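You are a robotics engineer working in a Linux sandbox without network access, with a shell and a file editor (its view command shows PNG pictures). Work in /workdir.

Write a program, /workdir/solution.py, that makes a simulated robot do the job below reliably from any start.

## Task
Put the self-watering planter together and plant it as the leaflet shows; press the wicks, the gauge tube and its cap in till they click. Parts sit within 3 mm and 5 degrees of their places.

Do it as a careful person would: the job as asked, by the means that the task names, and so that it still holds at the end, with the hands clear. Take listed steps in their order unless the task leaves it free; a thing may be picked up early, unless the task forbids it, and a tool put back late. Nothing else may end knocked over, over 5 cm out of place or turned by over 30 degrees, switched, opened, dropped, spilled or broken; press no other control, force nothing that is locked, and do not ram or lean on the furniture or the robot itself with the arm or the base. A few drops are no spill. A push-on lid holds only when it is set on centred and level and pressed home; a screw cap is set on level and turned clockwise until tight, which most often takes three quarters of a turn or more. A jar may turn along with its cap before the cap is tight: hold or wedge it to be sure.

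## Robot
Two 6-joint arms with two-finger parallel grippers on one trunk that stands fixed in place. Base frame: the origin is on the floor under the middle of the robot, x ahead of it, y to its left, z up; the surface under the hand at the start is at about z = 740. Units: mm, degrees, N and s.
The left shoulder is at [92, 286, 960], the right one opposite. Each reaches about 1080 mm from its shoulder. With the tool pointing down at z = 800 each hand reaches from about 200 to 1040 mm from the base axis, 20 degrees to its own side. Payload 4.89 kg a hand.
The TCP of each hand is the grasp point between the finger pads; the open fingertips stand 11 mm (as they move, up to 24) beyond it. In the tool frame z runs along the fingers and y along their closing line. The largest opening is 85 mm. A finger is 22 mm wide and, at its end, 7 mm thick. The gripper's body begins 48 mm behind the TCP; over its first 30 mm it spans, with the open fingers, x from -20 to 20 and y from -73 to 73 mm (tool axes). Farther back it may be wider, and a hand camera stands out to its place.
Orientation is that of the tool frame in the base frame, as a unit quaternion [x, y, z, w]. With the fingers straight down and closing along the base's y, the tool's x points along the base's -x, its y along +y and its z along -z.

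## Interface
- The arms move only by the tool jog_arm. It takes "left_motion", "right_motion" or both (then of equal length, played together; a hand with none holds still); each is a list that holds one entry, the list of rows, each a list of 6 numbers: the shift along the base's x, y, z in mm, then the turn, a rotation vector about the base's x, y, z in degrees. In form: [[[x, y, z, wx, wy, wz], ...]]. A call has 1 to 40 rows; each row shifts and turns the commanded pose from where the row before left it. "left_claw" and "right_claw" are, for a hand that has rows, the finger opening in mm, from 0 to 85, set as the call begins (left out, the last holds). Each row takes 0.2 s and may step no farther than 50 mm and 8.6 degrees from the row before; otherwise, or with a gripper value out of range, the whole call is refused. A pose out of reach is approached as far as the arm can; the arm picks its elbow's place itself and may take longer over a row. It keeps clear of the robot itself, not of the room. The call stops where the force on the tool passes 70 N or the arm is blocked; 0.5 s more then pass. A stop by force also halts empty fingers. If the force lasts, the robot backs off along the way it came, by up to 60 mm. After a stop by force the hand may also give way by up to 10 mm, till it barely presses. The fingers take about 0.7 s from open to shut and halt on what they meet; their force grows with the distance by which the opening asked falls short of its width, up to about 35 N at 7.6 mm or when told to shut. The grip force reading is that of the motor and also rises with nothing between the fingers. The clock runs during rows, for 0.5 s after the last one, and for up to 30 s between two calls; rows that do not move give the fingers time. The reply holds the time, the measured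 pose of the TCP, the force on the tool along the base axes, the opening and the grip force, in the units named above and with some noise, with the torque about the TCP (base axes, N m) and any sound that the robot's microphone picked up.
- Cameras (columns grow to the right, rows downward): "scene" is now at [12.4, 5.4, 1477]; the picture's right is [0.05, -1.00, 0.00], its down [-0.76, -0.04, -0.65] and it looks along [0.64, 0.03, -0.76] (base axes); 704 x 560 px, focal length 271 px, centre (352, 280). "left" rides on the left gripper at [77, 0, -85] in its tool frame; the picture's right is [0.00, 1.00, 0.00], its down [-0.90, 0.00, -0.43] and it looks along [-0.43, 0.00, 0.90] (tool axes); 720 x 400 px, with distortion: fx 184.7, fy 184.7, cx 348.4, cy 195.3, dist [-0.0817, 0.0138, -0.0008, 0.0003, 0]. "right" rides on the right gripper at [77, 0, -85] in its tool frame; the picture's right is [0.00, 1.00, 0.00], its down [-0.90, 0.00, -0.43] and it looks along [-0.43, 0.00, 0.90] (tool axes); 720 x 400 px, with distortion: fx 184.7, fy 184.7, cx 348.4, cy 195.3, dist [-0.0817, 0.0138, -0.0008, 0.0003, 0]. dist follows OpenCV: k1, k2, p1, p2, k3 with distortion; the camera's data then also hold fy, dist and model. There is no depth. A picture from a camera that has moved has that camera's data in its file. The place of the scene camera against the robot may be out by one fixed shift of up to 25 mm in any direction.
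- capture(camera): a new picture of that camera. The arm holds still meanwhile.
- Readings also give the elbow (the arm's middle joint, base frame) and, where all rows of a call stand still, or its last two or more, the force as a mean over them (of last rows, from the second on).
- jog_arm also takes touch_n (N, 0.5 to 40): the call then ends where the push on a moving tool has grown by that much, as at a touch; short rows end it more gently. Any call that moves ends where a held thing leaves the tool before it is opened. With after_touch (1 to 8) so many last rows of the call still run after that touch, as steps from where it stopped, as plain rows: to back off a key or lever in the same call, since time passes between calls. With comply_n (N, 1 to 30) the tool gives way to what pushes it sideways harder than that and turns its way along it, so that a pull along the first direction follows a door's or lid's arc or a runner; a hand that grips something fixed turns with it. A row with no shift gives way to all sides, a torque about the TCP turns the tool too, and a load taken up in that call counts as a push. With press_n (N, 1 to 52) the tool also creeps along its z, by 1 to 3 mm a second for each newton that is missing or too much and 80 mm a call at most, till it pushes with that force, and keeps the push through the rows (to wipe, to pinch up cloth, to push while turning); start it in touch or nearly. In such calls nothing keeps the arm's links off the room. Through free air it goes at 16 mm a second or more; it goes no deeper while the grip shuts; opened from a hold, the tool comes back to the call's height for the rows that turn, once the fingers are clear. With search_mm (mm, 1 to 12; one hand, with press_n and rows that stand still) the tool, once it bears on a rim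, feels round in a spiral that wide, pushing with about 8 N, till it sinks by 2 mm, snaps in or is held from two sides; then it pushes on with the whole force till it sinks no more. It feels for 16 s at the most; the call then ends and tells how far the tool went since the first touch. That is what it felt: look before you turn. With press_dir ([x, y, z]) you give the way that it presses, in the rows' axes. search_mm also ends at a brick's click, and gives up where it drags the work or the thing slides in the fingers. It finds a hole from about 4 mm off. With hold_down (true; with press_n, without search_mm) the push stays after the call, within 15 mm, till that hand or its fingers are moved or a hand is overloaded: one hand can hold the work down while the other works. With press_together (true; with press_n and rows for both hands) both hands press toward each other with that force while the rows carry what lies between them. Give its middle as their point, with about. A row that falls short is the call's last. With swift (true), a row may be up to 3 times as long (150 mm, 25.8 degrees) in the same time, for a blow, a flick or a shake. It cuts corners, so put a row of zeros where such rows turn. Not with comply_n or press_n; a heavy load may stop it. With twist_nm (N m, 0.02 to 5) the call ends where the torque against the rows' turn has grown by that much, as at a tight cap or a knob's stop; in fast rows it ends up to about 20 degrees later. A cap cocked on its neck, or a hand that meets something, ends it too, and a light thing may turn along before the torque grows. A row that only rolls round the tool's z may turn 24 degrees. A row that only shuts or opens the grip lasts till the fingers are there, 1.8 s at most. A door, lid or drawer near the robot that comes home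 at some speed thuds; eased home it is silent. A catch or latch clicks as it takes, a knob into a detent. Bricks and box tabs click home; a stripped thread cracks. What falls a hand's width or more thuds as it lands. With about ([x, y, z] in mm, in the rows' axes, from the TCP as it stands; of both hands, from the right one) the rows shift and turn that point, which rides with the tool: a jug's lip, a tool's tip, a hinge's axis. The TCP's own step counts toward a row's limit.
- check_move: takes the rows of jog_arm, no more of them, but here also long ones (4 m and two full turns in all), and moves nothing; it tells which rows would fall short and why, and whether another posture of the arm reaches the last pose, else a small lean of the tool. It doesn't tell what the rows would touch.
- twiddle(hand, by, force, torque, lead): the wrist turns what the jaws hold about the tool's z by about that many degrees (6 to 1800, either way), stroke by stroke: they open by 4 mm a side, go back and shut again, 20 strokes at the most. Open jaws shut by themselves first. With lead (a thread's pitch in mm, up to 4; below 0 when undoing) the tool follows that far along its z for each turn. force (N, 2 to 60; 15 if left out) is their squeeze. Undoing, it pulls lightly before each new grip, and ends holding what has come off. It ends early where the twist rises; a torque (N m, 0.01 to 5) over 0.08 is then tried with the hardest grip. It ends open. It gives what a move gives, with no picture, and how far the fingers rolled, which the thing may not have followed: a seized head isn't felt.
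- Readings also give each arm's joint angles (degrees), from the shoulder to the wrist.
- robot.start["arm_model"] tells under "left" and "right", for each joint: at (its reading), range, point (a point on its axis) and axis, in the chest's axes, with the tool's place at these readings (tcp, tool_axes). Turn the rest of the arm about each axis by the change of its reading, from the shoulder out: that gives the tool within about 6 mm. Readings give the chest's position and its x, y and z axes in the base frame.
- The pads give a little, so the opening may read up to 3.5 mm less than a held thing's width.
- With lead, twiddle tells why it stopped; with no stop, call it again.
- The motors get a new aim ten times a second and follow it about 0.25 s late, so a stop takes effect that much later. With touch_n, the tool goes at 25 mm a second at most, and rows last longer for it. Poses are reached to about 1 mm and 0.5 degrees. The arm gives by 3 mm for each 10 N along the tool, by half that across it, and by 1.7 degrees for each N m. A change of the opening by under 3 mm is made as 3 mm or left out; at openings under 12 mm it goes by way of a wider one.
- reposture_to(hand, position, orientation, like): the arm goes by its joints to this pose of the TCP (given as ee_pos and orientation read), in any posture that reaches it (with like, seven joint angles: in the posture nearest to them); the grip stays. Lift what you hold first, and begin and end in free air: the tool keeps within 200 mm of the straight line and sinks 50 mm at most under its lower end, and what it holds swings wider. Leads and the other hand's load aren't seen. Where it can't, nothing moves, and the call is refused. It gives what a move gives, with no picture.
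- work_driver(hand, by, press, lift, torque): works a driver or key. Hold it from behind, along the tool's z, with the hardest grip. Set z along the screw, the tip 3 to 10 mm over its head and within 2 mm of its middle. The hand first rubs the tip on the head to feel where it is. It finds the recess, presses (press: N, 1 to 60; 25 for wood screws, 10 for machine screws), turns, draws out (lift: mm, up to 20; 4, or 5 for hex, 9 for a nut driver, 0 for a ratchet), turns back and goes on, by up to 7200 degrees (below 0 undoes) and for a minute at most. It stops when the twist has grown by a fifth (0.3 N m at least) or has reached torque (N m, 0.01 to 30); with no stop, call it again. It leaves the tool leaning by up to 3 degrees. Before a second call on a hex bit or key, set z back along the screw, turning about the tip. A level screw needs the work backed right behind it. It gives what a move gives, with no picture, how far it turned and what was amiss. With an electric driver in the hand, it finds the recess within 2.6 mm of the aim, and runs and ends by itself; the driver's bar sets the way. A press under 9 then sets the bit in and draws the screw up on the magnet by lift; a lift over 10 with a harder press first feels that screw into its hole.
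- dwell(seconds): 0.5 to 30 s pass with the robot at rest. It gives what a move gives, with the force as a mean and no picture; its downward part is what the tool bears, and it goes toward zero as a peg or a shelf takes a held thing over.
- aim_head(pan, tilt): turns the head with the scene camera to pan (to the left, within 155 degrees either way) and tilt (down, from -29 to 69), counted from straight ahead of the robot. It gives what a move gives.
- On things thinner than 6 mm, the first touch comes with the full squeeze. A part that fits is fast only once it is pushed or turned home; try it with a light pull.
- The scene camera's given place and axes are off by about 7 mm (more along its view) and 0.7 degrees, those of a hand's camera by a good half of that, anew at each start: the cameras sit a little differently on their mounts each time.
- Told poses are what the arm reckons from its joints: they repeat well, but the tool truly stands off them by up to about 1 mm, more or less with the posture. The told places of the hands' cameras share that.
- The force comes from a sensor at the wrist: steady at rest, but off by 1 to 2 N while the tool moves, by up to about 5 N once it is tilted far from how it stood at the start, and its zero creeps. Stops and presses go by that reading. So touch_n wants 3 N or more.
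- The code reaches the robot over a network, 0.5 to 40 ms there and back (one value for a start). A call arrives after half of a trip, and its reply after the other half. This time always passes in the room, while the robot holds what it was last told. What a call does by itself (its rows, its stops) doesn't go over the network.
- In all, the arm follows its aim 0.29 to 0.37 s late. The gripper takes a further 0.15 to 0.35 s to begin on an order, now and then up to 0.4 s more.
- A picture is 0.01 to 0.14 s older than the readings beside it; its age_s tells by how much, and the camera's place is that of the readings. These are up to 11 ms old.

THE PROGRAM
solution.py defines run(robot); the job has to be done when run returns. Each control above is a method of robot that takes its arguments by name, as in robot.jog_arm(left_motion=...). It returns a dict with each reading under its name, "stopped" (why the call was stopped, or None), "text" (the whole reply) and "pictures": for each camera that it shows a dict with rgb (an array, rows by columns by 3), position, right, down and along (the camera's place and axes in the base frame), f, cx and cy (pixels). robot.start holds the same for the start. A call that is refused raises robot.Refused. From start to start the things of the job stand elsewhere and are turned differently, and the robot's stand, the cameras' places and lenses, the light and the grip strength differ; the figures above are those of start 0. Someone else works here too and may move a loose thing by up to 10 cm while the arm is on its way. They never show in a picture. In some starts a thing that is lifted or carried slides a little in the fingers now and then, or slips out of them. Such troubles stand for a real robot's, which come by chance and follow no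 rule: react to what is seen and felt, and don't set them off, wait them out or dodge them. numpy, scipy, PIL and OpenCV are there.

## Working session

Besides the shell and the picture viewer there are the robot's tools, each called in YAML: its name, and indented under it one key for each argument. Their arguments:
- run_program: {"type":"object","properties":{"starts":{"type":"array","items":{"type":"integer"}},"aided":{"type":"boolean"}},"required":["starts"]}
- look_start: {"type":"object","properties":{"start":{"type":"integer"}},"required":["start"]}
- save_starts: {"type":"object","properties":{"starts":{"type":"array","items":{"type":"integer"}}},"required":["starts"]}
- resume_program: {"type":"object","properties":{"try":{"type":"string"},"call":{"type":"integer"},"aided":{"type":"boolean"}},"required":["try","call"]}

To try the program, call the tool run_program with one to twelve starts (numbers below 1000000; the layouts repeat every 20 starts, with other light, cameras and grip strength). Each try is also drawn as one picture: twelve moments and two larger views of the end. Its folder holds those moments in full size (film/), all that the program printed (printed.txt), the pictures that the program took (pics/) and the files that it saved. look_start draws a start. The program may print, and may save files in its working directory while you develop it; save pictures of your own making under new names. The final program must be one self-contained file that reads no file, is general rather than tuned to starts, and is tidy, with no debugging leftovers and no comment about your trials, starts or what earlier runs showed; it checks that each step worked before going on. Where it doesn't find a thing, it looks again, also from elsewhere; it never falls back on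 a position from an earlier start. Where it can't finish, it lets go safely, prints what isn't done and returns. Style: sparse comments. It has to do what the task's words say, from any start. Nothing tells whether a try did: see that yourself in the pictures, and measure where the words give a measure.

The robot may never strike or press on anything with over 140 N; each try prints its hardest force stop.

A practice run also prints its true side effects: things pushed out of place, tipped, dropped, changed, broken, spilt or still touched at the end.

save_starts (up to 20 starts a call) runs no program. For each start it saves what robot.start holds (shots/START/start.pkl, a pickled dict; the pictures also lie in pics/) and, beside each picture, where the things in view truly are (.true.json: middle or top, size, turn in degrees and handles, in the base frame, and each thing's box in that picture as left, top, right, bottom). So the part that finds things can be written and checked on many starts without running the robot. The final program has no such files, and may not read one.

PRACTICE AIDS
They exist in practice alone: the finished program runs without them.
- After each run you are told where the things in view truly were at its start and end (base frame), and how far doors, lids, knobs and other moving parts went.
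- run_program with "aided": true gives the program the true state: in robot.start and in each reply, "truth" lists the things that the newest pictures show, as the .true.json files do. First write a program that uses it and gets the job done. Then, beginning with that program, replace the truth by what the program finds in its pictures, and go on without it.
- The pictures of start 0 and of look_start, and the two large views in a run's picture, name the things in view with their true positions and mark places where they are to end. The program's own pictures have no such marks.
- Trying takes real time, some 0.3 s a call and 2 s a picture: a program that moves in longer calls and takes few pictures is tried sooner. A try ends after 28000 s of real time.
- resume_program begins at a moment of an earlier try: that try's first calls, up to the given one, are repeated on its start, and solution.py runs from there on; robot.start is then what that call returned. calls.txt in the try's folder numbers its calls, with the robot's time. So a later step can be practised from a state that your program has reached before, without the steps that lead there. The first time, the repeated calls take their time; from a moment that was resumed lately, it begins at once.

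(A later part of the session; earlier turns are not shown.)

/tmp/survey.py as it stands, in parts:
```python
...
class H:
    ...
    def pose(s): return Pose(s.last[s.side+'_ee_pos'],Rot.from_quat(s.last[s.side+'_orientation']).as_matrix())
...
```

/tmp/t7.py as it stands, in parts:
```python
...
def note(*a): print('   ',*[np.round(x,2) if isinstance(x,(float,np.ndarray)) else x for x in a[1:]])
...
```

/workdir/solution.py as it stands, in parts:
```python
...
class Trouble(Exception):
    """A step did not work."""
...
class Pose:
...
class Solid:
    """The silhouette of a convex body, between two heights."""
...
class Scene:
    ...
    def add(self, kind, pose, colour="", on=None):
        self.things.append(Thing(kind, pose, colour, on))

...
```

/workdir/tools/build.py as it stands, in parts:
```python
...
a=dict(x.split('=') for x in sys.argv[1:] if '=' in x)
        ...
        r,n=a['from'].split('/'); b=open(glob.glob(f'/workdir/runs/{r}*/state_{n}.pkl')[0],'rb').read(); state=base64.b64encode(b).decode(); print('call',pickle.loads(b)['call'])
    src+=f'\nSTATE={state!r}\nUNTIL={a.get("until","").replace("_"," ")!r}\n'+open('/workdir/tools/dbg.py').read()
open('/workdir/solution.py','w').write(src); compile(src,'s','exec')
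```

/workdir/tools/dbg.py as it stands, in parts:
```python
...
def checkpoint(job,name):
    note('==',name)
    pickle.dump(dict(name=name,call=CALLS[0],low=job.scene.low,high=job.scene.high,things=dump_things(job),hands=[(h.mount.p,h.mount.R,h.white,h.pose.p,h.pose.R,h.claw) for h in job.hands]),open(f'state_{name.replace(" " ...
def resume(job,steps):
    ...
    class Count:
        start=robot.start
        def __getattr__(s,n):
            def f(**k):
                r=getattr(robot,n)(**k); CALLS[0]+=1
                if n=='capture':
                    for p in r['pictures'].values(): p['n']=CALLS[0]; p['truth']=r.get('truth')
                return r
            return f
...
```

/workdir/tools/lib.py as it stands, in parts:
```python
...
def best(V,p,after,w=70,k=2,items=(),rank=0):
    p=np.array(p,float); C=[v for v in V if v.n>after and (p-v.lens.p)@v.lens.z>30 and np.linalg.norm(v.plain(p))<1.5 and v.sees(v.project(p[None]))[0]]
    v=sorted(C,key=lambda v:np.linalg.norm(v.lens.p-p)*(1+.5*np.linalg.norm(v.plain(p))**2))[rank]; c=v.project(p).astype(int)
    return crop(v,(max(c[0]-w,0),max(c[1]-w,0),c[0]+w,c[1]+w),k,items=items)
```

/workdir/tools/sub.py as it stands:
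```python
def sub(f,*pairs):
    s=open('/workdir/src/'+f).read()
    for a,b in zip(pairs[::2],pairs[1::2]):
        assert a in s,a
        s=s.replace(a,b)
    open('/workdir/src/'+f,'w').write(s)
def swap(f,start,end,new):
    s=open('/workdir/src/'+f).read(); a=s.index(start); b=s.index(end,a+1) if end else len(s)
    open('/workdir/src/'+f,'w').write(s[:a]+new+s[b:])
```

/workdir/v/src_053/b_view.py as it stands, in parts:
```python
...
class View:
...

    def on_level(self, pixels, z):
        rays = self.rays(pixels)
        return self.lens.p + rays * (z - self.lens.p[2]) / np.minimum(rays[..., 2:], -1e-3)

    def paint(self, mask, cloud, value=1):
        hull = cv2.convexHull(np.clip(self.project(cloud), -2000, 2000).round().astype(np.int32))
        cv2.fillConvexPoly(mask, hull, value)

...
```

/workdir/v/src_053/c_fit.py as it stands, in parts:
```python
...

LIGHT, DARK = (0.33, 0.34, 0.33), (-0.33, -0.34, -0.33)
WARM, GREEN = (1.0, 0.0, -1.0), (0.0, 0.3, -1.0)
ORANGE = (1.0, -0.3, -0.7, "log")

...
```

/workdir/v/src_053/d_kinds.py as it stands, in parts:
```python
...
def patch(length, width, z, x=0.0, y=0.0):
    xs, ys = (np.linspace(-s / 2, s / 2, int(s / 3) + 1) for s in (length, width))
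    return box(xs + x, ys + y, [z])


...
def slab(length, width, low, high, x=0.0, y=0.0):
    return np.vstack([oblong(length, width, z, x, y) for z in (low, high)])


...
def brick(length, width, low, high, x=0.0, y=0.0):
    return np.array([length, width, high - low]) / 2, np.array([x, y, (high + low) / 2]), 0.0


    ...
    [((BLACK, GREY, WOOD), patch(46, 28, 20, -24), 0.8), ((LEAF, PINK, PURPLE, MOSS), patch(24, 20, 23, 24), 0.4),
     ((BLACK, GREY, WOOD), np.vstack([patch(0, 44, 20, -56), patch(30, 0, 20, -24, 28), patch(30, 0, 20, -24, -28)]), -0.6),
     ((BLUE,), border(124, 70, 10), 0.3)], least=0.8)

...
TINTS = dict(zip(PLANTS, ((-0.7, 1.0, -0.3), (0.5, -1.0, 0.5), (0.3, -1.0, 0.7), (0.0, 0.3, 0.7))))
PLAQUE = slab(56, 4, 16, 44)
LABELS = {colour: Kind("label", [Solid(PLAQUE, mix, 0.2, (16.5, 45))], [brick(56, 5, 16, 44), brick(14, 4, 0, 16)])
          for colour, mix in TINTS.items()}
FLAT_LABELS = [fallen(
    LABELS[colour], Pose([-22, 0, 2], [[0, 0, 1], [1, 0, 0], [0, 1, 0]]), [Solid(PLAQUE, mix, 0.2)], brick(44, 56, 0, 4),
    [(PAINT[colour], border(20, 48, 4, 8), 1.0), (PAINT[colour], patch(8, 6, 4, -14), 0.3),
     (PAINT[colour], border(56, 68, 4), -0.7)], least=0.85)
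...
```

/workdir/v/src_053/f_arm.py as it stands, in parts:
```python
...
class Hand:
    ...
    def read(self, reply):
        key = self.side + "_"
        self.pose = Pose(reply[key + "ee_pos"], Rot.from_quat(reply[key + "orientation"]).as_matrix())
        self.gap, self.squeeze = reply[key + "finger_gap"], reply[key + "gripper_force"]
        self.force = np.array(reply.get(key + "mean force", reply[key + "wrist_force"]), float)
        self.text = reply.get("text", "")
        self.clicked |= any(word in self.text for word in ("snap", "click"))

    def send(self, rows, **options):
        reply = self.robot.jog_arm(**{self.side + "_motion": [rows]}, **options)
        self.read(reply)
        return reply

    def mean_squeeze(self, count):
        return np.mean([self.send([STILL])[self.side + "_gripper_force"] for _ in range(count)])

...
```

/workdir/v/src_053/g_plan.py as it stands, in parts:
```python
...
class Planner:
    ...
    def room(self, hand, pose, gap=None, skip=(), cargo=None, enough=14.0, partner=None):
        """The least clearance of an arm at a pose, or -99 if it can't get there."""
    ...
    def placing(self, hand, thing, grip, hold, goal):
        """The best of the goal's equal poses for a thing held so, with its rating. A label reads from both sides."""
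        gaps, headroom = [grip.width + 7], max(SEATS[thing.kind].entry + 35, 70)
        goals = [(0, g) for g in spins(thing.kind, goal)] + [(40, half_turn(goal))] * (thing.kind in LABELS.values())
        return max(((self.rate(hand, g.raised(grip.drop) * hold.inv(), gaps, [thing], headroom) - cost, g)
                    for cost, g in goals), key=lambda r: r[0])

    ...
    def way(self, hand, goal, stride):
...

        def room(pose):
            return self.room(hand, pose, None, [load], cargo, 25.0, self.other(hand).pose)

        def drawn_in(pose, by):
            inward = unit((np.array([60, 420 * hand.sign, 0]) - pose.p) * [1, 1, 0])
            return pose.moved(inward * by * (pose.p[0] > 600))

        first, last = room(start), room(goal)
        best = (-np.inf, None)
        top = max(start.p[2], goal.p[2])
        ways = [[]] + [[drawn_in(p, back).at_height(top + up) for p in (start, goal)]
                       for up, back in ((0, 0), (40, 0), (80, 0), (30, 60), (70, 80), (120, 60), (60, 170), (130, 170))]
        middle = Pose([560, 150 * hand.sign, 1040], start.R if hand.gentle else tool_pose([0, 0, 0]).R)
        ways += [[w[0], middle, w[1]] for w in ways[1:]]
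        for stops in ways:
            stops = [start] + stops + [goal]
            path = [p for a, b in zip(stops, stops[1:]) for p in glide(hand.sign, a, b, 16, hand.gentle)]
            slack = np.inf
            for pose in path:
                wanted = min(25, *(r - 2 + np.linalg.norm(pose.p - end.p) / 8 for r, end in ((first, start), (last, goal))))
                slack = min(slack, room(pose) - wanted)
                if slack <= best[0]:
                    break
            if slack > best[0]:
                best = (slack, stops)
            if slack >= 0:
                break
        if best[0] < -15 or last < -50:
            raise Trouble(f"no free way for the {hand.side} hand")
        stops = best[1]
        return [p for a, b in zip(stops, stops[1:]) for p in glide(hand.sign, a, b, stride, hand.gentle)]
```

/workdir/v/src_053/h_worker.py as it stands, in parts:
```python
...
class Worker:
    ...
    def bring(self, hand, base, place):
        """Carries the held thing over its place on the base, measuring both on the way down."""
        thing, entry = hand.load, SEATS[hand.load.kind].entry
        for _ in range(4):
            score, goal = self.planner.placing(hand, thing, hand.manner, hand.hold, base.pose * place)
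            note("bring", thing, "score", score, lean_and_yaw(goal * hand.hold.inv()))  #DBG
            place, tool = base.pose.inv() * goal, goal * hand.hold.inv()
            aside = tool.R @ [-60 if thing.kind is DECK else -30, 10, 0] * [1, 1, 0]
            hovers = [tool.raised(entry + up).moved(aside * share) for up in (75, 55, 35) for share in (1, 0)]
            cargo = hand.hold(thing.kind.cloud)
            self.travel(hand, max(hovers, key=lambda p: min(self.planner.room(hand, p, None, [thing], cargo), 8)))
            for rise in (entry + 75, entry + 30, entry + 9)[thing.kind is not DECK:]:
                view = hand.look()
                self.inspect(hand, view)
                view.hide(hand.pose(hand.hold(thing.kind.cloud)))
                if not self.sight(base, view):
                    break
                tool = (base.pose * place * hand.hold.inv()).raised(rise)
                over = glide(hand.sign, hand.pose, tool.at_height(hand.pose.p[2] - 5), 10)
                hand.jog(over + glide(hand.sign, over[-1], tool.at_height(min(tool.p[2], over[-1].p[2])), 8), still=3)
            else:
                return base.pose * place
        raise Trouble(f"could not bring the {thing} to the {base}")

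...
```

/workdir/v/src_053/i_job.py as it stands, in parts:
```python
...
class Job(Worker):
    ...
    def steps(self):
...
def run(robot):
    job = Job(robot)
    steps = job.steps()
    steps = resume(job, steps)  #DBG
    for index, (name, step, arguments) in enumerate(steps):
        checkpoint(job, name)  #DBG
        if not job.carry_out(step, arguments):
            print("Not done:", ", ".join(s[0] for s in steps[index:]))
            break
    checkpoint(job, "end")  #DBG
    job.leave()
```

```bash
cd /workdir && cp -r src v/src_054 && cat > /tmp/e.py <<'EOF'
exec(open('/workdir/tools/sub.py').read())
sub('d_kinds.py',
'''     ((BLACK, GREY, WOOD), np.vstack([patch(0, 44, 20, -56), patch(30, 0, 20, -24, 28), patch(30, 0, 20, -24, -28)]), -0.6),
''','''     ((BLACK, GREY, WOOD), np.vstack([patch(0, 44, 20, -56), *(patch(30, 0, 20, -24, y) for y in (28, -28))]), -0.6),
''',
'''    LABELS[colour], Pose([-22, 0, 2], [[0, 0, 1], [1, 0, 0], [0, 1, 0]]), [Solid(PLAQUE, mix, 0.2)], brick(44, 56, 0, 4),
''','''    LABELS[colour], ON_ITS_FACE, [Solid(PLAQUE, mix, 0.2)], brick(44, 56, 0, 4),
''',
'''PLAQUE = slab(56, 4, 16, 44)
''','''PLAQUE = slab(56, 4, 16, 44)
ON_ITS_FACE = Pose([-22, 0, 2], [[0, 0, 1], [1, 0, 0], [0, 1, 0]])
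''')
sub('g_plan.py',
'''                wanted = min(25, *(r - 2 + np.linalg.norm(pose.p - end.p) / 8 for r, end in ((first, start), (last, goal))))
''','''                wanted = min(25, *(r - 2 + np.linalg.norm(pose.p - end.p) / 8 for r, end in ends))
''',
'''        first, last = room(start), room(goal)
''','''        ends = [(room(end), end) for end in (start, goal)]
''',
'''        if best[0] < -15 or last < -50:''','''        if best[0] < -15 or ends[1][0] < -50:''')
sub('f_arm.py',
'''        reply = self.robot.jog_arm(**{self.side + "_motion": [rows]}, **options)
        self.read(reply)
''','''        try:
            reply = self.robot.jog_arm(**{self.side + "_motion": [rows]}, **options)
        except self.robot.Refused as refusal:
            raise Trouble(f"a move was refused: {refusal}") from None
        self.read(reply)
''')
s=open('/workdir/tools/dbg.py').read().replace("        start=robot.start\n","        start=robot.start; Refused=robot.Refused\n")
open('/workdir/tools/dbg.py','w').write(s)
EOF
python /tmp/e.py && cat > tools/lint.py <<'EOF'
import ast,builtins,re,collections
s=open('/workdir/solution.py').read(); t=ast.parse(s)
defs=set(); loads=collections.Counter(); attrs=collections.Counter(); sattr=set()
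for n in ast.walk(t):
    if isinstance(n,(ast.FunctionDef,ast.ClassDef)): defs.add(n.name)
    elif isinstance(n,ast.Name): (loads.update([n.id]) if isinstance(n.ctx,ast.Load) else defs.add(n.id))
    elif isinstance(n,ast.arg): defs.add(n.arg)
    elif isinstance(n,ast.alias): defs.add((n.asname or n.name).split('.')[0])
    elif isinstance(n,ast.ExceptHandler) and n.name: defs.add(n.name)
    elif isinstance(n,ast.Attribute): (attrs.update([n.attr]) if isinstance(n.ctx,ast.Load) else sattr.add(n.attr))
print('undefined',[n for n in loads if n not in defs and not hasattr(builtins,n)])
print('unused',[n for n in defs if not loads[n] and not attrs[n] and not n.startswith('_')],[a for a in sattr if not attrs[a]])
print('long',[i+1 for i,l in enumerate(s.splitlines()) if len(l)>120], 'lines',len(s.splitlines()))
for f in ast.walk(t):
    if isinstance(f,ast.FunctionDef):
        L={n.id for n in ast.walk(f) if isinstance(n,ast.Name) and isinstance(n.ctx,ast.Load)}
        S={n.id for n in ast.walk(f) if isinstance(n,ast.Name) and isinstance(n.ctx,ast.Store)}|{a.arg for a in f.args.args}
        u=[x for x in S-L if x not in('_','self')]
        if u: print(f.name,u)
EOF
python tools/build.py final && python tools/lint.py && python tools/build.py
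```

```text
undefined []
unused ['run', 'DARK', 'on_level'] []
long [] lines 1623
run ['name']
outline ['view', 'pose']
search ['score']
bring ['score']
```

```bash
cd /workdir && grep -l "on_level\|DARK" tools/*; cat > /tmp/e.py <<'EOF'
exec(open('/workdir/tools/sub.py').read())
swap('b_view.py','    def on_level','    def paint','')
sub('c_fit.py','LIGHT, DARK = (0.33, 0.34, 0.33), (-0.33, -0.34, -0.33)\nWARM, GREEN = (1.0, 0.0, -1.0), (0.0, 0.3, -1.0)\n','LIGHT, WARM, GREEN = (0.33, 0.34, 0.33), (1.0, 0.0, -1.0), (0.0, 0.3, -1.0)\n')
sub('h_worker.py','score, goal = self.planner.placing(hand, thing, hand.manner, hand.hold, base.pose * place)\n            note("bring", thing, "score", score,','_, goal = self.planner.placing(hand, thing, hand.manner, hand.hold, base.pose * place)\n            note("bring", thing, "score", _,')
sub('i_job.py','''    for index, (name, step, arguments) in enumerate(steps):
        checkpoint(job, name)  #DBG
''','''    for index, (_, step, arguments) in enumerate(steps):
        checkpoint(job, _)  #DBG
''','''", ".join(s[0] for s in steps[index:]))''','''", ".join(name for name, _, _ in steps[index:]))''')
EOF
python /tmp/e.py && python tools/build.py final && python tools/lint.py && python tools/build.py
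```

```text
tools/joint.py
undefined []
unused ['run'] []
long [] lines 1618
outline ['pose', 'view']
search ['score']
```

run_program:
  starts: [120,124,126,127,128,129,130,133,134,135,137]
  aided: true

```text
start 120: the program ran to its end; ended at 1239 s after 677 calls; force stops 0; side effects: none; picture: runs/055_start120/film.png
truly, at the start (base frame, mm): stoneware trough middle [645.0, 70.0, 777.0], turned -90.0 degrees; planter deck middle [779.0, 97.0, 752.0], turned -89.0 degrees; gauge float middle [775.0, 395.0, 799.0], turned 180.0 degrees; mesh basket middle [533.0, 134.0, 762.0], turned 77.0 degrees; green shamrock seedling middle [595.0, -191.0, 790.0], turned -29.0 degrees; green plant label middle [781.0, -298.0, 769.0], turned -61.0 degrees; mesh basket middle [588.0, 318.0, 762.0], turned 172.0 degrees; pink cyclamen seedling middle [577.0, -267.0, 792.0], turned -165.0 degrees; pink plant label middle [820.0, -277.0, 769.0], turned -61.0 degrees; mesh basket middle [690.0, 363.0, 762.0], turned 29.0 degrees; purple shamrock seedling middle [471.0, -200.0, 790.0], turned 85.0 degrees; purple plant label middle [781.0, -207.0, 769.0], turned -61.0 degrees; mesh basket middle [955.0, 343.0, 762.0], turned 85.0 degrees; white cyclamen seedling middle [416.0, 25.0, 792.0], turned 166.0 degrees; white plant label middle [742.0, -229.0, 769.0], turned -61.0 degrees; clay wick middle [825.0, 470.0, 764.0], turned 180.0 degrees
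truly, at the end (base frame, mm): stoneware trough middle [645.0, 70.0, 777.0], turned -90.0 degrees; planter deck middle [645.0, 70.0, 818.0], turned -90.0 degrees; mesh basket middle [658.0, 209.0, 805.0], turned 78.0 degrees; green shamrock seedling middle [657.0, 208.0, 837.0], turned -13.0 degrees; green plant label middle [605.0, 208.0, 839.0], turned -90.0 degrees; mesh basket middle [657.0, -14.0, 805.0], turned 156.0 degrees; pink cyclamen seedling middle [655.0, 135.0, 839.0], turned -137.0 degrees; pink plant label middle [606.0, 135.0, 839.0], turned -90.0 degrees; mesh basket middle [657.0, 61.0, 805.0], turned -16.0 degrees; purple shamrock seedling middle [656.0, 61.0, 837.0], turned 116.0 degrees; purple plant label middle [605.0, 60.0, 839.0], turned -90.0 degrees; mesh basket middle [656.0, 134.0, 805.0], turned 160.0 degrees; white cyclamen seedling middle [656.0, -12.0, 839.0], turned -174.0 degrees; white plant label middle [605.0, -14.0, 839.0], turned -90.0 degrees; gauge tube middle [657.0, -80.0, 806.0], turned 135.0 degrees; gauge cap middle [657.0, -80.0, 860.0], turned 150.0 degrees

start 124: the program ran to its end; ended at 1449 s after 907 calls; force stops 0; side effects: none; picture: runs/055_start124/film.png
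truly, at the start (base frame, mm): stoneware trough middle [464.0, 145.0, 777.0], turned 179.0 degrees; planter deck middle [462.0, -90.0, 752.0], turned 1.0 degrees; gauge float middle [722.0, 353.0, 799.0], turned 179.0 degrees; mesh basket middle [872.0, 419.0, 762.0], turned -110.0 degrees; green shamrock seedling middle [677.0, -277.0, 790.0], turned 55.0 degrees; green plant label middle [786.0, -336.0, 769.0], turned -104.0 degrees; mesh basket middle [703.0, -10.0, 762.0], turned 0.0 degrees; pink cyclamen seedling middle [584.0, -208.0, 792.0], turned 152.0 degrees; pink plant label middle [828.0, -347.0, 769.0], turned -104.0 degrees; mesh basket middle [418.0, 277.0, 762.0], turned 0.0 degrees; purple shamrock seedling middle [600.0, -319.0, 790.0], turned -128.0 degrees; purple plant label middle [848.0, -269.0, 769.0], turned -104.0 degrees; mesh basket middle [639.0, 314.0, 762.0], turned -174.0 degrees; white cyclamen seedling middle [422.0, -271.0, 792.0], turned 10.0 degrees; white plant label middle [805.0, -258.0, 769.0], turned -104.0 degrees; clay wick middle [773.0, 427.0, 764.0], turned 179.0 degrees
truly, at the end (base frame, mm): stoneware trough middle [464.0, 146.0, 777.0], turned 179.0 degrees; planter deck middle [464.0, 146.0, 818.0], turned 180.0 degrees; gauge float middle [314.0, 135.0, 802.0], turned 148.0 degrees; mesh basket middle [602.0, 133.0, 805.0], turned 176.0 degrees; green shamrock seedling middle [601.0, 133.0, 837.0], turned 85.0 degrees; green plant label middle [786.0, -336.0, 769.0], turned -104.0 degrees; mesh basket middle [454.0, 135.0, 805.0], turned 30.0 degrees; pink cyclamen seedling middle [558.0, -189.0, 792.0], turned 168.0 degrees; pink plant label middle [828.0, -347.0, 769.0], turned -104.0 degrees; mesh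 basket middle [379.0, 136.0, 805.0], turned -45.0 degrees; purple shamrock seedling middle [600.0, -319.0, 790.0], turned -128.0 degrees; purple plant label middle [848.0, -269.0, 769.0], turned -104.0 degrees; mesh basket middle [528.0, 133.0, 805.0], turned -129.0 degrees; white cyclamen seedling middle [422.0, -271.0, 792.0], turned 10.0 degrees; white plant label middle [805.0, -258.0, 769.0], turned -104.0 degrees; clay wick middle [380.0, 135.0, 767.0], turned 64.0 degrees
Trouble: the deck does not go in.
Trouble: could not bring the pink seedling to the deck.
Trouble: could not bring the pink seedling to the deck.
Trouble: could not bring the pink seedling to the deck.
Trouble: could not bring the pink seedling to the deck.
Trouble: could not bring the pink seedling to the deck.
Not done: pink seedling, purple seedling, white seedling, green label, pink label, purple label, white label

start 126: the program ran to its end; ended at 1192 s after 669 calls; force stops 0; side effects: none; picture: runs/055_start126/film.png
truly, at the start (base frame, mm): stoneware trough middle [514.0, -45.0, 777.0], turned 171.0 degrees; planter deck middle [787.0, 20.0, 752.0], turned -90.0 degrees; gauge float middle [809.0, 335.0, 799.0], turned -154.0 degrees; mesh basket middle [562.0, 324.0, 762.0], turned -63.0 degrees; green shamrock seedling middle [723.0, -229.0, 790.0], turned -174.0 degrees; green plant label middle [814.0, -352.0, 769.0], turned -94.0 degrees; mesh basket middle [660.0, 114.0, 762.0], turned -13.0 degrees; pink cyclamen seedling middle [486.0, -341.0, 792.0], turned -33.0 degrees; pink plant label middle [858.0, -355.0, 769.0], turned -94.0 degrees; mesh basket middle [459.0, 308.0, 762.0], turned 127.0 degrees; purple shamrock seedling middle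 [633.0, -233.0, 790.0], turned 61.0 degrees; purple plant label middle [863.0, -275.0, 769.0], turned -94.0 degrees; mesh basket middle [670.0, 324.0, 762.0], turned 171.0 degrees; white cyclamen seedling middle [665.0, -335.0, 792.0], turned 119.0 degrees; white plant label middle [819.0, -272.0, 769.0], turned -94.0 degrees; clay wick middle [822.0, 424.0, 764.0], turned -154.0 degrees
truly, at the end (base frame, mm): stoneware trough middle [514.0, -46.0, 777.0], turned 171.0 degrees; planter deck middle [514.0, -45.0, 818.0], turned 171.0 degrees; gauge float middle [364.0, -34.0, 802.0], turned 163.0 degrees; mesh basket middle [576.0, -68.0, 805.0], turned -122.0 degrees; green shamrock seedling middle [649.0, -80.0, 837.0], turned -159.0 degrees; green plant label middle [657.0, -28.0, 839.0], turned 171.0 degrees; mesh basket middle [502.0, -57.0, 805.0], turned -58.0 degrees; pink cyclamen seedling middle [579.0, -69.0, 839.0], turned 40.0 degrees; pink plant label middle [583.0, -16.0, 839.0], turned 171.0 degrees; mesh basket middle [428.0, -44.0, 805.0], turned 68.0 degrees; purple shamrock seedling middle [501.0, -55.0, 837.0], turned 90.0 degrees; purple plant label middle [510.0, -5.0, 839.0], turned 171.0 degrees; mesh basket middle [648.0, -79.0, 805.0], turned 96.0 degrees; white cyclamen seedling middle [428.0, -44.0, 839.0], turned -157.0 degrees; white plant label middle [438.0, 7.0, 839.0], turned 171.0 degrees; clay wick middle [429.0, -44.0, 767.0], turned 75.0 degrees

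start 127: the program ran to its end; ended at 1271 s after 713 calls; force stops 0; side effects: none; picture: runs/055_start127/film.png
truly, at the start (base frame, mm): stoneware trough middle [651.0, 45.0, 777.0], turned -87.0 degrees; planter deck middle [787.0, 70.0, 752.0], turned -90.0 degrees; gauge float middle [720.0, 408.0, 799.0], turned 177.0 degrees; mesh basket middle [497.0, 236.0, 762.0], turned 172.0 degrees; green shamrock seedling middle [547.0, -326.0, 790.0], turned 88.0 degrees; green plant label middle [774.0, -284.0, 769.0], turned -92.0 degrees; mesh basket middle [588.0, 369.0, 762.0], turned 114.0 degrees; pink cyclamen seedling middle [480.0, 27.0, 792.0], turned -95.0 degrees; pink plant label middle [818.0, -285.0, 769.0], turned -92.0 degrees; mesh basket middle [468.0, 135.0, 762.0], turned -17.0 degrees; purple shamrock seedling middle [467.0, -130.0, 790.0], turned -131.0 degrees; purple plant label middle [821.0, -205.0, 769.0], turned -92.0 degrees; mesh basket middle [386.0, 320.0, 762.0], turned 61.0 degrees; white cyclamen seedling middle [714.0, -297.0, 792.0], turned -179.0 degrees; white plant label middle [777.0, -204.0, 769.0], turned -92.0 degrees; clay wick middle [774.0, 480.0, 764.0], turned 177.0 degrees
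truly, at the end (base frame, mm): stoneware trough middle [651.0, 45.0, 777.0], turned -87.0 degrees; planter deck middle [651.0, 46.0, 818.0], turned -87.0 degrees; mesh basket middle [664.0, 36.0, 805.0], turned -143.0 degrees; green shamrock seedling middle [656.0, 184.0, 837.0], turned 118.0 degrees; green plant label middle [604.0, 182.0, 839.0], turned -87.0 degrees; mesh basket middle [657.0, 184.0, 805.0], turned 84.0 degrees; pink cyclamen seedling middle [659.0, 109.0, 839.0], turned -93.0 degrees; pink plant label middle [608.0, 107.0, 839.0], turned -87.0 degrees; mesh basket middle [660.0, 109.0, 805.0], turned 43.0 degrees; purple shamrock seedling middle [665.0, 35.0, 837.0], turned -72.0 degrees; purple plant label middle [612.0, 34.0, 839.0], turned -87.0 degrees; mesh basket middle [668.0, -38.0, 805.0], turned 106.0 degrees; white cyclamen seedling middle [667.0, -39.0, 839.0], turned -165.0 degrees; white plant label middle [615.0, -41.0, 839.0], turned -87.0 degrees; clay wick middle [667.0, -38.0, 767.0], turned 14.0 degrees; clay wick middle [663.0, 36.0, 767.0], turned 1.0 degrees

start 128: the program ran to its end; ended at 1081 s after 555 calls; force stops 0; side effects: none; picture: runs/055_start128/film.png
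truly, at the start (base frame, mm): stoneware trough middle [702.0, 21.0, 777.0], turned -92.0 degrees; planter deck middle [835.0, 11.0, 752.0], turned -89.0 degrees; gauge float middle [820.0, 354.0, 799.0], turned 173.0 degrees; mesh basket middle [496.0, 293.0, 762.0], turned -128.0 degrees; green shamrock seedling middle [971.0, -243.0, 790.0], turned -157.0 degrees; green plant label middle [842.0, -328.0, 769.0], turned -92.0 degrees; mesh basket middle [495.0, 87.0, 762.0], turned -97.0 degrees; pink cyclamen seedling middle [583.0, -187.0, 792.0], turned -95.0 degrees; pink plant label middle [886.0, -329.0, 769.0], turned -92.0 degrees; mesh basket middle [710.0, 267.0, 762.0], turned 177.0 degrees; purple shamrock seedling middle [650.0, -299.0, 790.0], turned -80.0 degrees; purple plant label middle [889.0, -249.0, 769.0], turned -92.0 degrees; mesh basket middle [705.0, 355.0, 762.0], turned 93.0 degrees; white cyclamen seedling middle [751.0, -363.0, 792.0], turned -14.0 degrees; white plant label middle [845.0, -248.0, 769.0], turned -92.0 degrees; clay wick middle [878.0, 423.0, 764.0], turned 173.0 degrees
truly, at the end (base frame, mm): stoneware trough middle [702.0, 21.0, 777.0], turned -92.0 degrees; planter deck middle [703.0, 21.0, 818.0], turned -92.0 degrees; gauge float middle [708.0, -129.0, 802.0], turned 141.0 degrees; mesh basket middle [715.0, 10.0, 805.0], turned -173.0 degrees; green shamrock seedling middle [971.0, -243.0, 790.0], turned -157.0 degrees; green plant label middle [842.0, -328.0, 769.0], turned -92.0 degrees; mesh basket middle [717.0, 85.0, 805.0], turned -119.0 degrees; pink cyclamen seedling middle [583.0, -187.0, 792.0], turned -95.0 degrees; pink plant label middle [886.0, -329.0, 769.0], turned -92.0 degrees; mesh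 basket middle [790.0, 245.0, 772.0], turned -71.0 degrees; purple shamrock seedling middle [650.0, -299.0, 790.0], turned -80.0 degrees; purple plant label middle [889.0, -249.0, 769.0], turned -92.0 degrees; mesh basket middle [721.0, 159.0, 805.0], turned 81.0 degrees; white cyclamen seedling middle [751.0, -363.0, 792.0], turned -14.0 degrees; white plant label middle [845.0, -248.0, 769.0], turned -92.0 degrees; clay wick middle [719.0, 159.0, 767.0], turned -36.0 degrees
Trouble: the basket slipped out of the fingers.
Trouble: no way to take the basket.
Trouble: could not take the basket.
Trouble: could not take the basket.
Trouble: no way to take the basket.
Not done: basket 4, green seedling, pink seedling, purple seedling, white seedling, green label, pink label, purple label, white label

start 129: the program ran to its end; ended at 1363 s after 744 calls; force stops 0; side effects: none; picture: runs/055_start129/film.png
truly, at the start (base frame, mm): stoneware trough middle [595.0, 20.0, 777.0], turned -90.0 degrees; planter deck middle [732.0, 3.0, 752.0], turned -90.0 degrees; gauge float middle [725.0, 345.0, 799.0], turned 180.0 degrees; mesh basket middle [449.0, 178.0, 762.0], turned -43.0 degrees; green shamrock seedling middle [488.0, -50.0, 790.0], turned 102.0 degrees; green plant label middle [673.0, -324.0, 769.0], turned -116.0 degrees; mesh basket middle [506.0, 336.0, 762.0], turned -12.0 degrees; pink cyclamen seedling middle [417.0, -200.0, 792.0], turned -110.0 degrees; pink plant label middle [712.0, -344.0, 769.0], turned -116.0 degrees; mesh basket middle [868.0, 343.0, 762.0], turned 11.0 degrees; purple shamrock seedling middle [497.0, -312.0, 790.0], turned 66.0 degrees; purple plant label middle [748.0, -272.0, 769.0], turned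 -116.0 degrees; mesh basket middle [640.0, 397.0, 762.0], turned 150.0 degrees; white cyclamen seedling middle [862.0, -307.0, 792.0], turned 111.0 degrees; white plant label middle [708.0, -252.0, 769.0], turned -116.0 degrees; clay wick middle [775.0, 420.0, 764.0], turned 180.0 degrees
truly, at the end (base frame, mm): stoneware trough middle [595.0, 20.0, 777.0], turned -90.0 degrees; planter deck middle [595.0, 19.0, 818.0], turned -90.0 degrees; mesh basket middle [607.0, 9.0, 805.0], turned -73.0 degrees; green shamrock seedling middle [606.0, 158.0, 837.0], turned 102.0 degrees; green plant label middle [555.0, 157.0, 839.0], turned -90.0 degrees; mesh basket middle [606.0, -65.0, 805.0], turned 33.0 degrees; pink cyclamen seedling middle [607.0, 82.0, 839.0], turned -49.0 degrees; pink plant label middle [555.0, 83.0, 839.0], turned -90.0 degrees; mesh basket middle [607.0, 158.0, 805.0], turned -4.0 degrees; purple shamrock seedling middle [605.0, 9.0, 837.0], turned 110.0 degrees; purple plant label middle [554.0, 10.0, 839.0], turned -90.0 degrees; mesh basket middle [607.0, 82.0, 805.0], turned 90.0 degrees; white cyclamen seedling middle [605.0, -64.0, 839.0], turned 162.0 degrees; white plant label middle [554.0, -65.0, 839.0], turned -90.0 degrees; clay wick middle [607.0, -64.0, 767.0], turned -28.0 degrees; gauge tube middle [607.0, -130.0, 806.0], turned 135.0 degrees

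start 130: the program ran to its end; ended at 1302 s after 707 calls; force stops 0; side effects: none; picture: runs/055_start130/film.png
truly, at the start (base frame, mm): stoneware trough middle [594.0, -62.0, 777.0], turned 94.0 degrees; planter deck middle [737.0, 20.0, 752.0], turned -90.0 degrees; gauge float middle [690.0, 358.0, 799.0], turned 175.0 degrees; mesh basket middle [556.0, 296.0, 762.0], turned -179.0 degrees; green shamrock seedling middle [482.0, -13.0, 790.0], turned 162.0 degrees; green plant label middle [749.0, -367.0, 769.0], turned -75.0 degrees; mesh basket middle [461.0, 355.0, 762.0], turned -75.0 degrees; pink cyclamen seedling middle [473.0, -291.0, 792.0], turned 83.0 degrees; pink plant label middle [791.0, -356.0, 769.0], turned -75.0 degrees; mesh basket middle [434.0, 86.0, 762.0], turned 47.0 degrees; purple shamrock seedling middle [381.0, -311.0, 790.0], turned -77.0 degrees; purple plant label middle [771.0, -279.0, 769.0], turned -75.0 degrees; mesh basket middle [555.0, 189.0, 762.0], turned 78.0 degrees; white cyclamen seedling middle [445.0, -97.0, 792.0], turned -79.0 degrees; white plant label middle [728.0, -290.0, 769.0], turned -75.0 degrees; clay wick middle [746.0, 429.0, 764.0], turned 175.0 degrees
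truly, at the end (base frame, mm): stoneware trough middle [594.0, -62.0, 777.0], turned 94.0 degrees; planter deck middle [594.0, -62.0, 818.0], turned 94.0 degrees; gauge float middle [570.0, 87.0, 802.0], turned 156.0 degrees; mesh basket middle [588.0, -127.0, 805.0], turned -134.0 degrees; green shamrock seedling middle [592.0, -200.0, 837.0], turned 147.0 degrees; green plant label middle [644.0, -197.0, 839.0], turned 94.0 degrees; mesh basket middle [591.0, -201.0, 805.0], turned -105.0 degrees; pink cyclamen seedling middle [588.0, -127.0, 839.0], turned -8.0 degrees; pink plant label middle [638.0, -123.0, 839.0], turned 95.0 degrees; mesh basket middle [581.0, -53.0, 805.0], turned 47.0 degrees; purple shamrock seedling middle [582.0, -53.0, 837.0], turned -48.0 degrees; purple plant label middle [633.0, -50.0, 839.0], turned 94.0 degrees; mesh basket middle [576.0, 22.0, 805.0], turned 153.0 degrees; white cyclamen seedling middle [576.0, 21.0, 839.0], turned -80.0 degrees; white plant label middle [627.0, 24.0, 839.0], turned 94.0 degrees; clay wick middle [576.0, 21.0, 767.0], turned -125.0 degrees

start 133: the program ran to its end; ended at 1331 s after 716 calls; force stops 0; side effects: none; picture: runs/055_start133/film.png
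truly, at the start (base frame, mm): stoneware trough middle [645.0, 20.0, 777.0], turned -90.0 degrees; planter deck middle [779.0, -5.0, 752.0], turned -88.0 degrees; gauge float middle [775.0, 345.0, 799.0], turned 180.0 degrees; mesh basket middle [522.0, -76.0, 762.0], turned -11.0 degrees; green shamrock seedling middle [1009.0, -320.0, 790.0], turned 101.0 degrees; green plant label middle [771.0, -377.0, 769.0], turned -75.0 degrees; mesh basket middle [520.0, 288.0, 762.0], turned -131.0 degrees; pink cyclamen seedling middle [504.0, -200.0, 792.0], turned 60.0 degrees; pink plant label middle [813.0, -366.0, 769.0], turned -75.0 degrees; mesh basket middle [534.0, 186.0, 762.0], turned -149.0 degrees; purple shamrock seedling middle [408.0, -80.0, 790.0], turned -140.0 degrees; purple plant label middle [792.0, -288.0, 769.0], turned -75.0 degrees; mesh basket middle [614.0, 400.0, 762.0], turned -48.0 degrees; white cyclamen seedling middle [517.0, -324.0, 792.0], turned -77.0 degrees; white plant label middle [750.0, -300.0, 769.0], turned -75.0 degrees; clay wick middle [825.0, 420.0, 764.0], turned 180.0 degrees
truly, at the end (base frame, mm): stoneware trough middle [645.0, 20.0, 777.0], turned -90.0 degrees; planter deck middle [645.0, 20.0, 818.0], turned -90.0 degrees; gauge float middle [657.0, -131.0, 802.0], turned 150.0 degrees; mesh basket middle [658.0, 10.0, 805.0], turned -40.0 degrees; green shamrock seedling middle [659.0, 157.0, 837.0], turned 132.0 degrees; green plant label middle [605.0, 157.0, 839.0], turned -90.0 degrees; mesh basket middle [658.0, -65.0, 805.0], turned -177.0 degrees; pink cyclamen seedling middle [656.0, 83.0, 839.0], turned 176.0 degrees; pink plant label middle [605.0, 83.0, 839.0], turned -90.0 degrees; mesh basket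 middle [657.0, 83.0, 805.0], turned -89.0 degrees; purple shamrock seedling middle [658.0, 8.0, 837.0], turned -154.0 degrees; purple plant label middle [606.0, 9.0, 839.0], turned -90.0 degrees; mesh basket middle [658.0, 158.0, 805.0], turned -78.0 degrees; white cyclamen seedling middle [659.0, -67.0, 839.0], turned -42.0 degrees; white plant label middle [605.0, -65.0, 839.0], turned -90.0 degrees; clay wick middle [657.0, 10.0, 767.0], turned 2.0 degrees

start 134: the program ran to its end; ended at 1388 s after 725 calls; force stops 0; side effects: none; picture: runs/055_start134/film.png
truly, at the start (base frame, mm): stoneware trough middle [678.0, 32.0, 777.0], turned 92.0 degrees; planter deck middle [841.0, 35.0, 752.0], turned -91.0 degrees; gauge float middle [817.0, 398.0, 799.0], turned -176.0 degrees; mesh basket middle [619.0, 280.0, 762.0], turned 106.0 degrees; green shamrock seedling middle [722.0, -298.0, 790.0], turned -160.0 degrees; green plant label middle [823.0, -328.0, 769.0], turned -85.0 degrees; mesh basket middle [576.0, 383.0, 762.0], turned -26.0 degrees; pink cyclamen seedling middle [505.0, -62.0, 792.0], turned 71.0 degrees; pink plant label middle [867.0, -324.0, 769.0], turned -85.0 degrees; mesh basket middle [707.0, 305.0, 762.0], turned -6.0 degrees; purple shamrock seedling middle [1000.0, -172.0, 790.0], turned -158.0 degrees; purple plant label middle [860.0, -244.0, 769.0], turned -85.0 degrees; mesh basket middle [684.0, 419.0, 762.0], turned -124.0 degrees; white cyclamen seedling middle [739.0, -221.0, 792.0], turned 54.0 degrees; white plant label middle [816.0, -248.0, 769.0], turned -85.0 degrees; clay wick middle [862.0, 477.0, 764.0], turned -176.0 degrees
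truly, at the end (base frame, mm): stoneware trough middle [678.0, 32.0, 777.0], turned 92.0 degrees; planter deck middle [678.0, 32.0, 818.0], turned 92.0 degrees; gauge float middle [661.0, 181.0, 802.0], turned 157.0 degrees; mesh basket middle [664.0, 115.0, 805.0], turned -179.0 degrees; green shamrock seedling middle [670.0, -106.0, 837.0], turned -175.0 degrees; green plant label middle [722.0, -104.0, 839.0], turned 92.0 degrees; mesh basket middle [670.0, -106.0, 805.0], turned -71.0 degrees; pink cyclamen seedling middle [668.0, -32.0, 839.0], turned 58.0 degrees; pink plant label middle [719.0, -31.0, 839.0], turned 92.0 degrees; mesh basket middle [664.0, 41.0, 805.0], turned 39.0 degrees; purple shamrock seedling middle [662.0, 40.0, 837.0], turned 126.0 degrees; purple plant label middle [717.0, 43.0, 839.0], turned 92.0 degrees; mesh basket middle [667.0, -32.0, 805.0], turned -93.0 degrees; white cyclamen seedling middle [665.0, 115.0, 839.0], turned 27.0 degrees; white plant label middle [715.0, 118.0, 839.0], turned 92.0 degrees; clay wick middle [665.0, 41.0, 767.0], turned 41.0 degrees

start 135: the program ran to its end; ended at 878 s after 470 calls; force stops 0; side effects: none; picture: runs/055_start135/film.png
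truly, at the start (base frame, mm): stoneware trough middle [703.0, 51.0, 777.0], turned -93.0 degrees; planter deck middle [845.0, 58.0, 752.0], turned -89.0 degrees; gauge float middle [825.0, 395.0, 799.0], turned 180.0 degrees; mesh basket middle [561.0, 203.0, 762.0], turned 33.0 degrees; green shamrock seedling middle [761.0, -208.0, 790.0], turned 115.0 degrees; green plant label middle [844.0, -291.0, 769.0], turned -106.0 degrees; mesh basket middle [528.0, 378.0, 762.0], turned -143.0 degrees; pink cyclamen seedling middle [529.0, -6.0, 792.0], turned -178.0 degrees; pink plant label middle [886.0, -303.0, 769.0], turned -106.0 degrees; mesh basket middle [698.0, 348.0, 762.0], turned -177.0 degrees; purple shamrock seedling middle [536.0, -202.0, 790.0], turned -60.0 degrees; purple plant label middle [908.0, -226.0, 769.0], turned -106.0 degrees; mesh basket middle [664.0, 453.0, 762.0], turned -173.0 degrees; white cyclamen seedling middle [629.0, -246.0, 792.0], turned 177.0 degrees; white plant label middle [866.0, -214.0, 769.0], turned -106.0 degrees; clay wick middle [830.0, 284.0, 746.0], turned -51.0 degrees
truly, at the end (base frame, mm): stoneware trough middle [703.0, 51.0, 777.0], turned -93.0 degrees; planter deck middle [845.0, 58.0, 752.0], turned -89.0 degrees; gauge float middle [825.0, 395.0, 799.0], turned 180.0 degrees; mesh basket middle [561.0, 203.0, 762.0], turned 33.0 degrees; green shamrock seedling middle [761.0, -208.0, 790.0], turned 115.0 degrees; green plant label middle [844.0, -291.0, 769.0], turned -106.0 degrees; mesh basket middle [528.0, 378.0, 762.0], turned -143.0 degrees; pink cyclamen seedling middle [529.0, -6.0, 792.0], turned -178.0 degrees; pink plant label middle [886.0, -303.0, 769.0], turned -106.0 degrees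; mesh basket middle [698.0, 348.0, 762.0], turned -177.0 degrees; purple shamrock seedling middle [536.0, -202.0, 790.0], turned -60.0 degrees; purple plant label middle [908.0, -226.0, 769.0], turned -106.0 degrees; mesh basket middle [664.0, 453.0, 762.0], turned -173.0 degrees; white cyclamen seedling middle [629.0, -246.0, 792.0], turned 177.0 degrees; white plant label middle [866.0, -214.0, 769.0], turned -106.0 degrees; clay wick middle [723.0, 188.0, 767.0], turned -32.0 degrees
Trouble: the wick did not click.
Trouble: the wick did not click.
Trouble: the wick did not click.
Trouble: the wick did not click.
Trouble: the wick did not click.
Not done: wick 4, deck, tube, float, cap, basket 1, basket 2, basket 3, basket 4, green seedling, pink seedling, purple seedling, white seedling, green label, pink label, purple label, white label

start 137: the program ran to its end; ended at 1284 s after 731 calls; force stops 0; side effects: none; picture: runs/055_start137/film.png
truly, at the start (base frame, mm): stoneware trough middle [602.0, 22.0, 777.0], turned -87.0 degrees; planter deck middle [737.0, 20.0, 752.0], turned -90.0 degrees; gauge float middle [715.0, 355.0, 799.0], turned 177.0 degrees; mesh basket middle [432.0, 65.0, 762.0], turned -22.0 degrees; green shamrock seedling middle [352.0, -237.0, 790.0], turned 116.0 degrees; green plant label middle [816.0, -346.0, 769.0], turned -58.0 degrees; mesh basket middle [409.0, 308.0, 762.0], turned -155.0 degrees; pink cyclamen seedling middle [466.0, -232.0, 792.0], turned 125.0 degrees; pink plant label middle [853.0, -323.0, 769.0], turned -58.0 degrees; mesh basket middle [630.0, 324.0, 762.0], turned 163.0 degrees; purple shamrock seedling middle [432.0, -72.0, 790.0], turned -60.0 degrees; purple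 plant label middle [811.0, -255.0, 769.0], turned -58.0 degrees; mesh basket middle [537.0, 281.0, 762.0], turned 12.0 degrees; white cyclamen seedling middle [602.0, -231.0, 792.0], turned 0.0 degrees; white plant label middle [774.0, -278.0, 769.0], turned -58.0 degrees; clay wick middle [769.0, 428.0, 764.0], turned 177.0 degrees
truly, at the end (base frame, mm): stoneware trough middle [602.0, 22.0, 777.0], turned -87.0 degrees; planter deck middle [602.0, 21.0, 818.0], turned -87.0 degrees; gauge float middle [621.0, -128.0, 802.0], turned 142.0 degrees; mesh basket middle [615.0, 12.0, 805.0], turned -23.0 degrees; green shamrock seedling middle [606.0, 160.0, 837.0], turned 132.0 degrees; green plant label middle [556.0, 157.0, 839.0], turned -87.0 degrees; mesh basket middle [611.0, 87.0, 805.0], turned -110.0 degrees; pink cyclamen seedling middle [611.0, 87.0, 839.0], turned -175.0 degrees; pink plant label middle [559.0, 84.0, 839.0], turned -88.0 degrees; mesh basket middle [607.0, 160.0, 805.0], turned 149.0 degrees; purple shamrock seedling middle [615.0, 12.0, 837.0], turned -45.0 degrees; purple plant label middle [562.0, 9.0, 839.0], turned -87.0 degrees; mesh basket middle [618.0, -62.0, 805.0], turned 58.0 degrees; white cyclamen seedling middle [618.0, -62.0, 839.0], turned -31.0 degrees; white plant label middle [566.0, -64.0, 839.0], turned -87.0 degrees; clay wick middle [618.0, -62.0, 767.0], turned 0.0 degrees
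```

```bash
cd /workdir; N=26 python tools/odd.py 055_start124 055_start128 055_start135 | cut -c1-150
```

```text
# 055_start124 calls 907 snap 16 15 16 17 24 18 Trouble: the deck does not go in.
Trouble: could not bring the pink seedling to the deck.
Trouble: could not bring the pink seedling to the deck.
Trouble: could
   [wick 3] 126 found again wick 1 None [544.2 411 740] [542 410 740] -0.53
   130 take wick [544.2 410.7 740] left score 13.02 yaw [0 0 0] -75.38
   [wick 4] 193 found again wick 1 None [543.8 407.7 740] [542 410 740] 0.78
   197 take wick [543.9 407.7 740] left score 13.99 yaw [0 0 0] 15.82
   [deck] 245 T held deck [-0.6 0.9 -2.1] tilt 4 yaw -0.06
   247 T held deck [-0.1 0.8 -1.9] tilt 4 yaw 0.45
   249 T held deck [-0.7 1.1 -2.3] tilt 4 yaw 0.45
   255 lower [-0.2 -0.2 4.8] -0.02 [-0.2 -0.4 0.8]
   258 lower [0.2 2.1 13.8] 0.06 [-0.3 -0.2 -1.5]
   264 lower [1.4 0.2 3.8] -0.03 [-0.6 -0.2 -0.9]
   276 lower [0.9 2.4 12] 0.06 [0.3 0.1 -1.2]
   310 TROUBLE the deck does not go in
   [basket 3] 449 T held basket [0 -0.1 -3.2] tilt 0 yaw -14.50
   449 held basket q 0.77 [-1.2 -0.3 -2.6] [0 0.1 0] gap 56.80
   [pink seedling] 602 see trough q 0.41 by [-0.1 -2.6 0] 0.02
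   605 T off basket [453.1 131.4 805] [0.9 3.6 0] tilt 0
   605 T off basket [379.1 132.2 805] [-0.1 3.8 0] tilt 0
   605 see trough q 0.22 by [-0.1 2 0] 0.08
   613 found again trough 0 None [463.9 145.8 740] [463.6 143 740] -0.02
   616 see trough q 0.31 by [-0.2 -2.6 0] -0.18
   619 see trough q 0.21 by [0.1 1.9 0] 0.23
   627 found again trough 0 None [464.1 145.9 740] [463.7 143.2 740] 0.15
   638 found again trough 0 None [463.8 145.8 740] [464.1 145.9 740] -0.05
   641 see trough q 0.39 by [-0.1 -3 0] -0.03
   644 T off green seedling [601.2 129.4 838.7] [-0.2 3.6 -0.7] tilt 0
   644 T off basket [601.2 129.4 805] [0.8 3.6 0] tilt 0
# 055_start128 calls 555 snap 19 14 14 15 23 20 Trouble: the basket slipped out of the fingers.
Trouble: no way to take the basket.
Trouble: could not take the basket.
Trouble: could not take the basket.
Trou
   [wick 2] 66 T off wick [1058.1 342.2 746] [-4.1 0.8 0] tilt 90
   86 found again wick 1 None [552.7 426.1 740] [551 425 740] -0.39
   90 take wick [551.8 425.9 740] left score 13.98 yaw [0 0 0] 14.79
   114 held wick q 1.00 [2.3 -0.1 -1.4] [0 1.6 0] gap 12.00
   [wick 3] 149 found again wick 1 None [549.7 426.2 740] [551 425 740] 0.59
   153 take wick [548.8 426 740] left score 13.99 yaw [0 0 0] 15.73
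   [wick 4] 212 found again wick 1 None [554.4 426.3 740] [551 425 740] 0.55
   216 take wick [553.7 425.2 740] left score 13.02 yaw [0 0 0] -74.12
   [deck] 277 lower [0.1 -0.6 4.5] -0.36 [0.2 -0.3 -1.7]
   280 lower [1.3 0.5 0.7] -0.02 [-1.9 -0.3 0.5]
   [float] 321 T held float [-1.3 1.7 0.3] tilt 0 yaw 174.04
   323 T held float [-1.8 1 0] tilt 0 yaw 173.93
   [basket 4] 423 ! stopped in row 7 (left hand): the held thing left the tool stopped in row 7 (left hand): the held thing left the tool
   423 TROUBLE the basket slipped out of the fingers
   431 found again basket 0 None [794.3 239.7 740] [710.9 266.3 824.8] -45.00
   431 take basket [794.3 239.7 740] left score 9.53 yaw [0 0 0] 0.00
   433 T off basket [794.3 239.7 762] [-1.3 -1.7 10] tilt 157
   439 take basket [793.5 239.5 740] left score 9.50 yaw [0 0 0] 30.00
   443 see basket q 0.18 by [-0.4 0.8 0] -0.00
   449 found again basket 1 None [794.6 237.7 740] [792.8 240.6 740] 54.88
   449 take basket [794.6 237.7 740] left score -79.44 yaw [13.9 -1.3 0] -95.12
   449 TROUBLE no way to take the basket
   451 take basket [794.6 237.7 740] left score 6.27 yaw [-12 1.1 0] 84.88
   453 T off basket [794.6 238 766.1] [-2.6 2 5.9] tilt 156
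   453 see basket q 0.15 by [0.2 0.1 0] -0.04
   459 found again basket 2 None [799.3 245.1 740] [794.6 237.7 740] -84.88
# 055_start135 calls 470 snap 15 14 15 28 56 28 59 28 57 28 57 29 57 Trouble: the wick did not click.
Trouble: the wick did not click.
Trouble: the wick did not click.
Trouble: the wick did not click.
Trouble: the wick did not cl
   [wick 2] 83 found again wick 1 None [432.7 166 740] [431 170 740] -14.94
   87 take wick [433.1 166.5 740] left score 13.97 yaw [0 0 0] -14.16
   [wick 3] 150 found again wick 1 None [432.1 227.3 740] [431 230 740] -0.79
   154 take wick [432 227.6 740] left score 13.74 yaw [0 0 0] 13.81
   [wick 4] 235 press False -0.33 [-1.9 -2.3 28.6]
   243 push [-0.4 -0.1 -0.4] [0 0.2 1.5]
   257 press False 4.11 [-7.2 -2.7 56.7]
   259 TROUBLE the wick did not click
   261 take wick [709.6 -33.4 748] left score 13.54 yaw [0 0 0] -15.00
   277 lower [0.5 -0.2 3.4] 0.35 [0.4 0.6 0.2]
   287 press False -0.32 [-3.3 2.4 28.1]
   295 push [0.2 0.4 0.1] [-0.1 0.4 1]
   310 press False 3.91 [-8.6 5 59.5]
   312 TROUBLE the wick did not click
   314 take wick [709.3 -33.5 748] left score 13.55 yaw [0 0 0] -15.00
   329 lower [0.7 -0.5 2] -0.10 [1.2 0.4 0.2]
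   339 press False -0.14 [-3.7 2.8 28.6]
   347 push [0.1 0 0] [-0.3 0.3 0.9]
   362 press False 3.81 [-8.7 4.8 57.4]
   364 TROUBLE the wick did not click
   366 take wick [709.1 -33.7 748] left score 13.54 yaw [0 0 0] -15.00
   390 press False -0.60 [-2 2.8 28.4]
   398 push [0.3 0.1 -0.1] [-0.6 0.9 4.5]
   413 press False 3.81 [-8.6 5.1 57.8]
   415 TROUBLE the wick did not click
   417 take wick [709.2 -33.6 748] left score 13.62 yaw [0 0 0] -15.00
```

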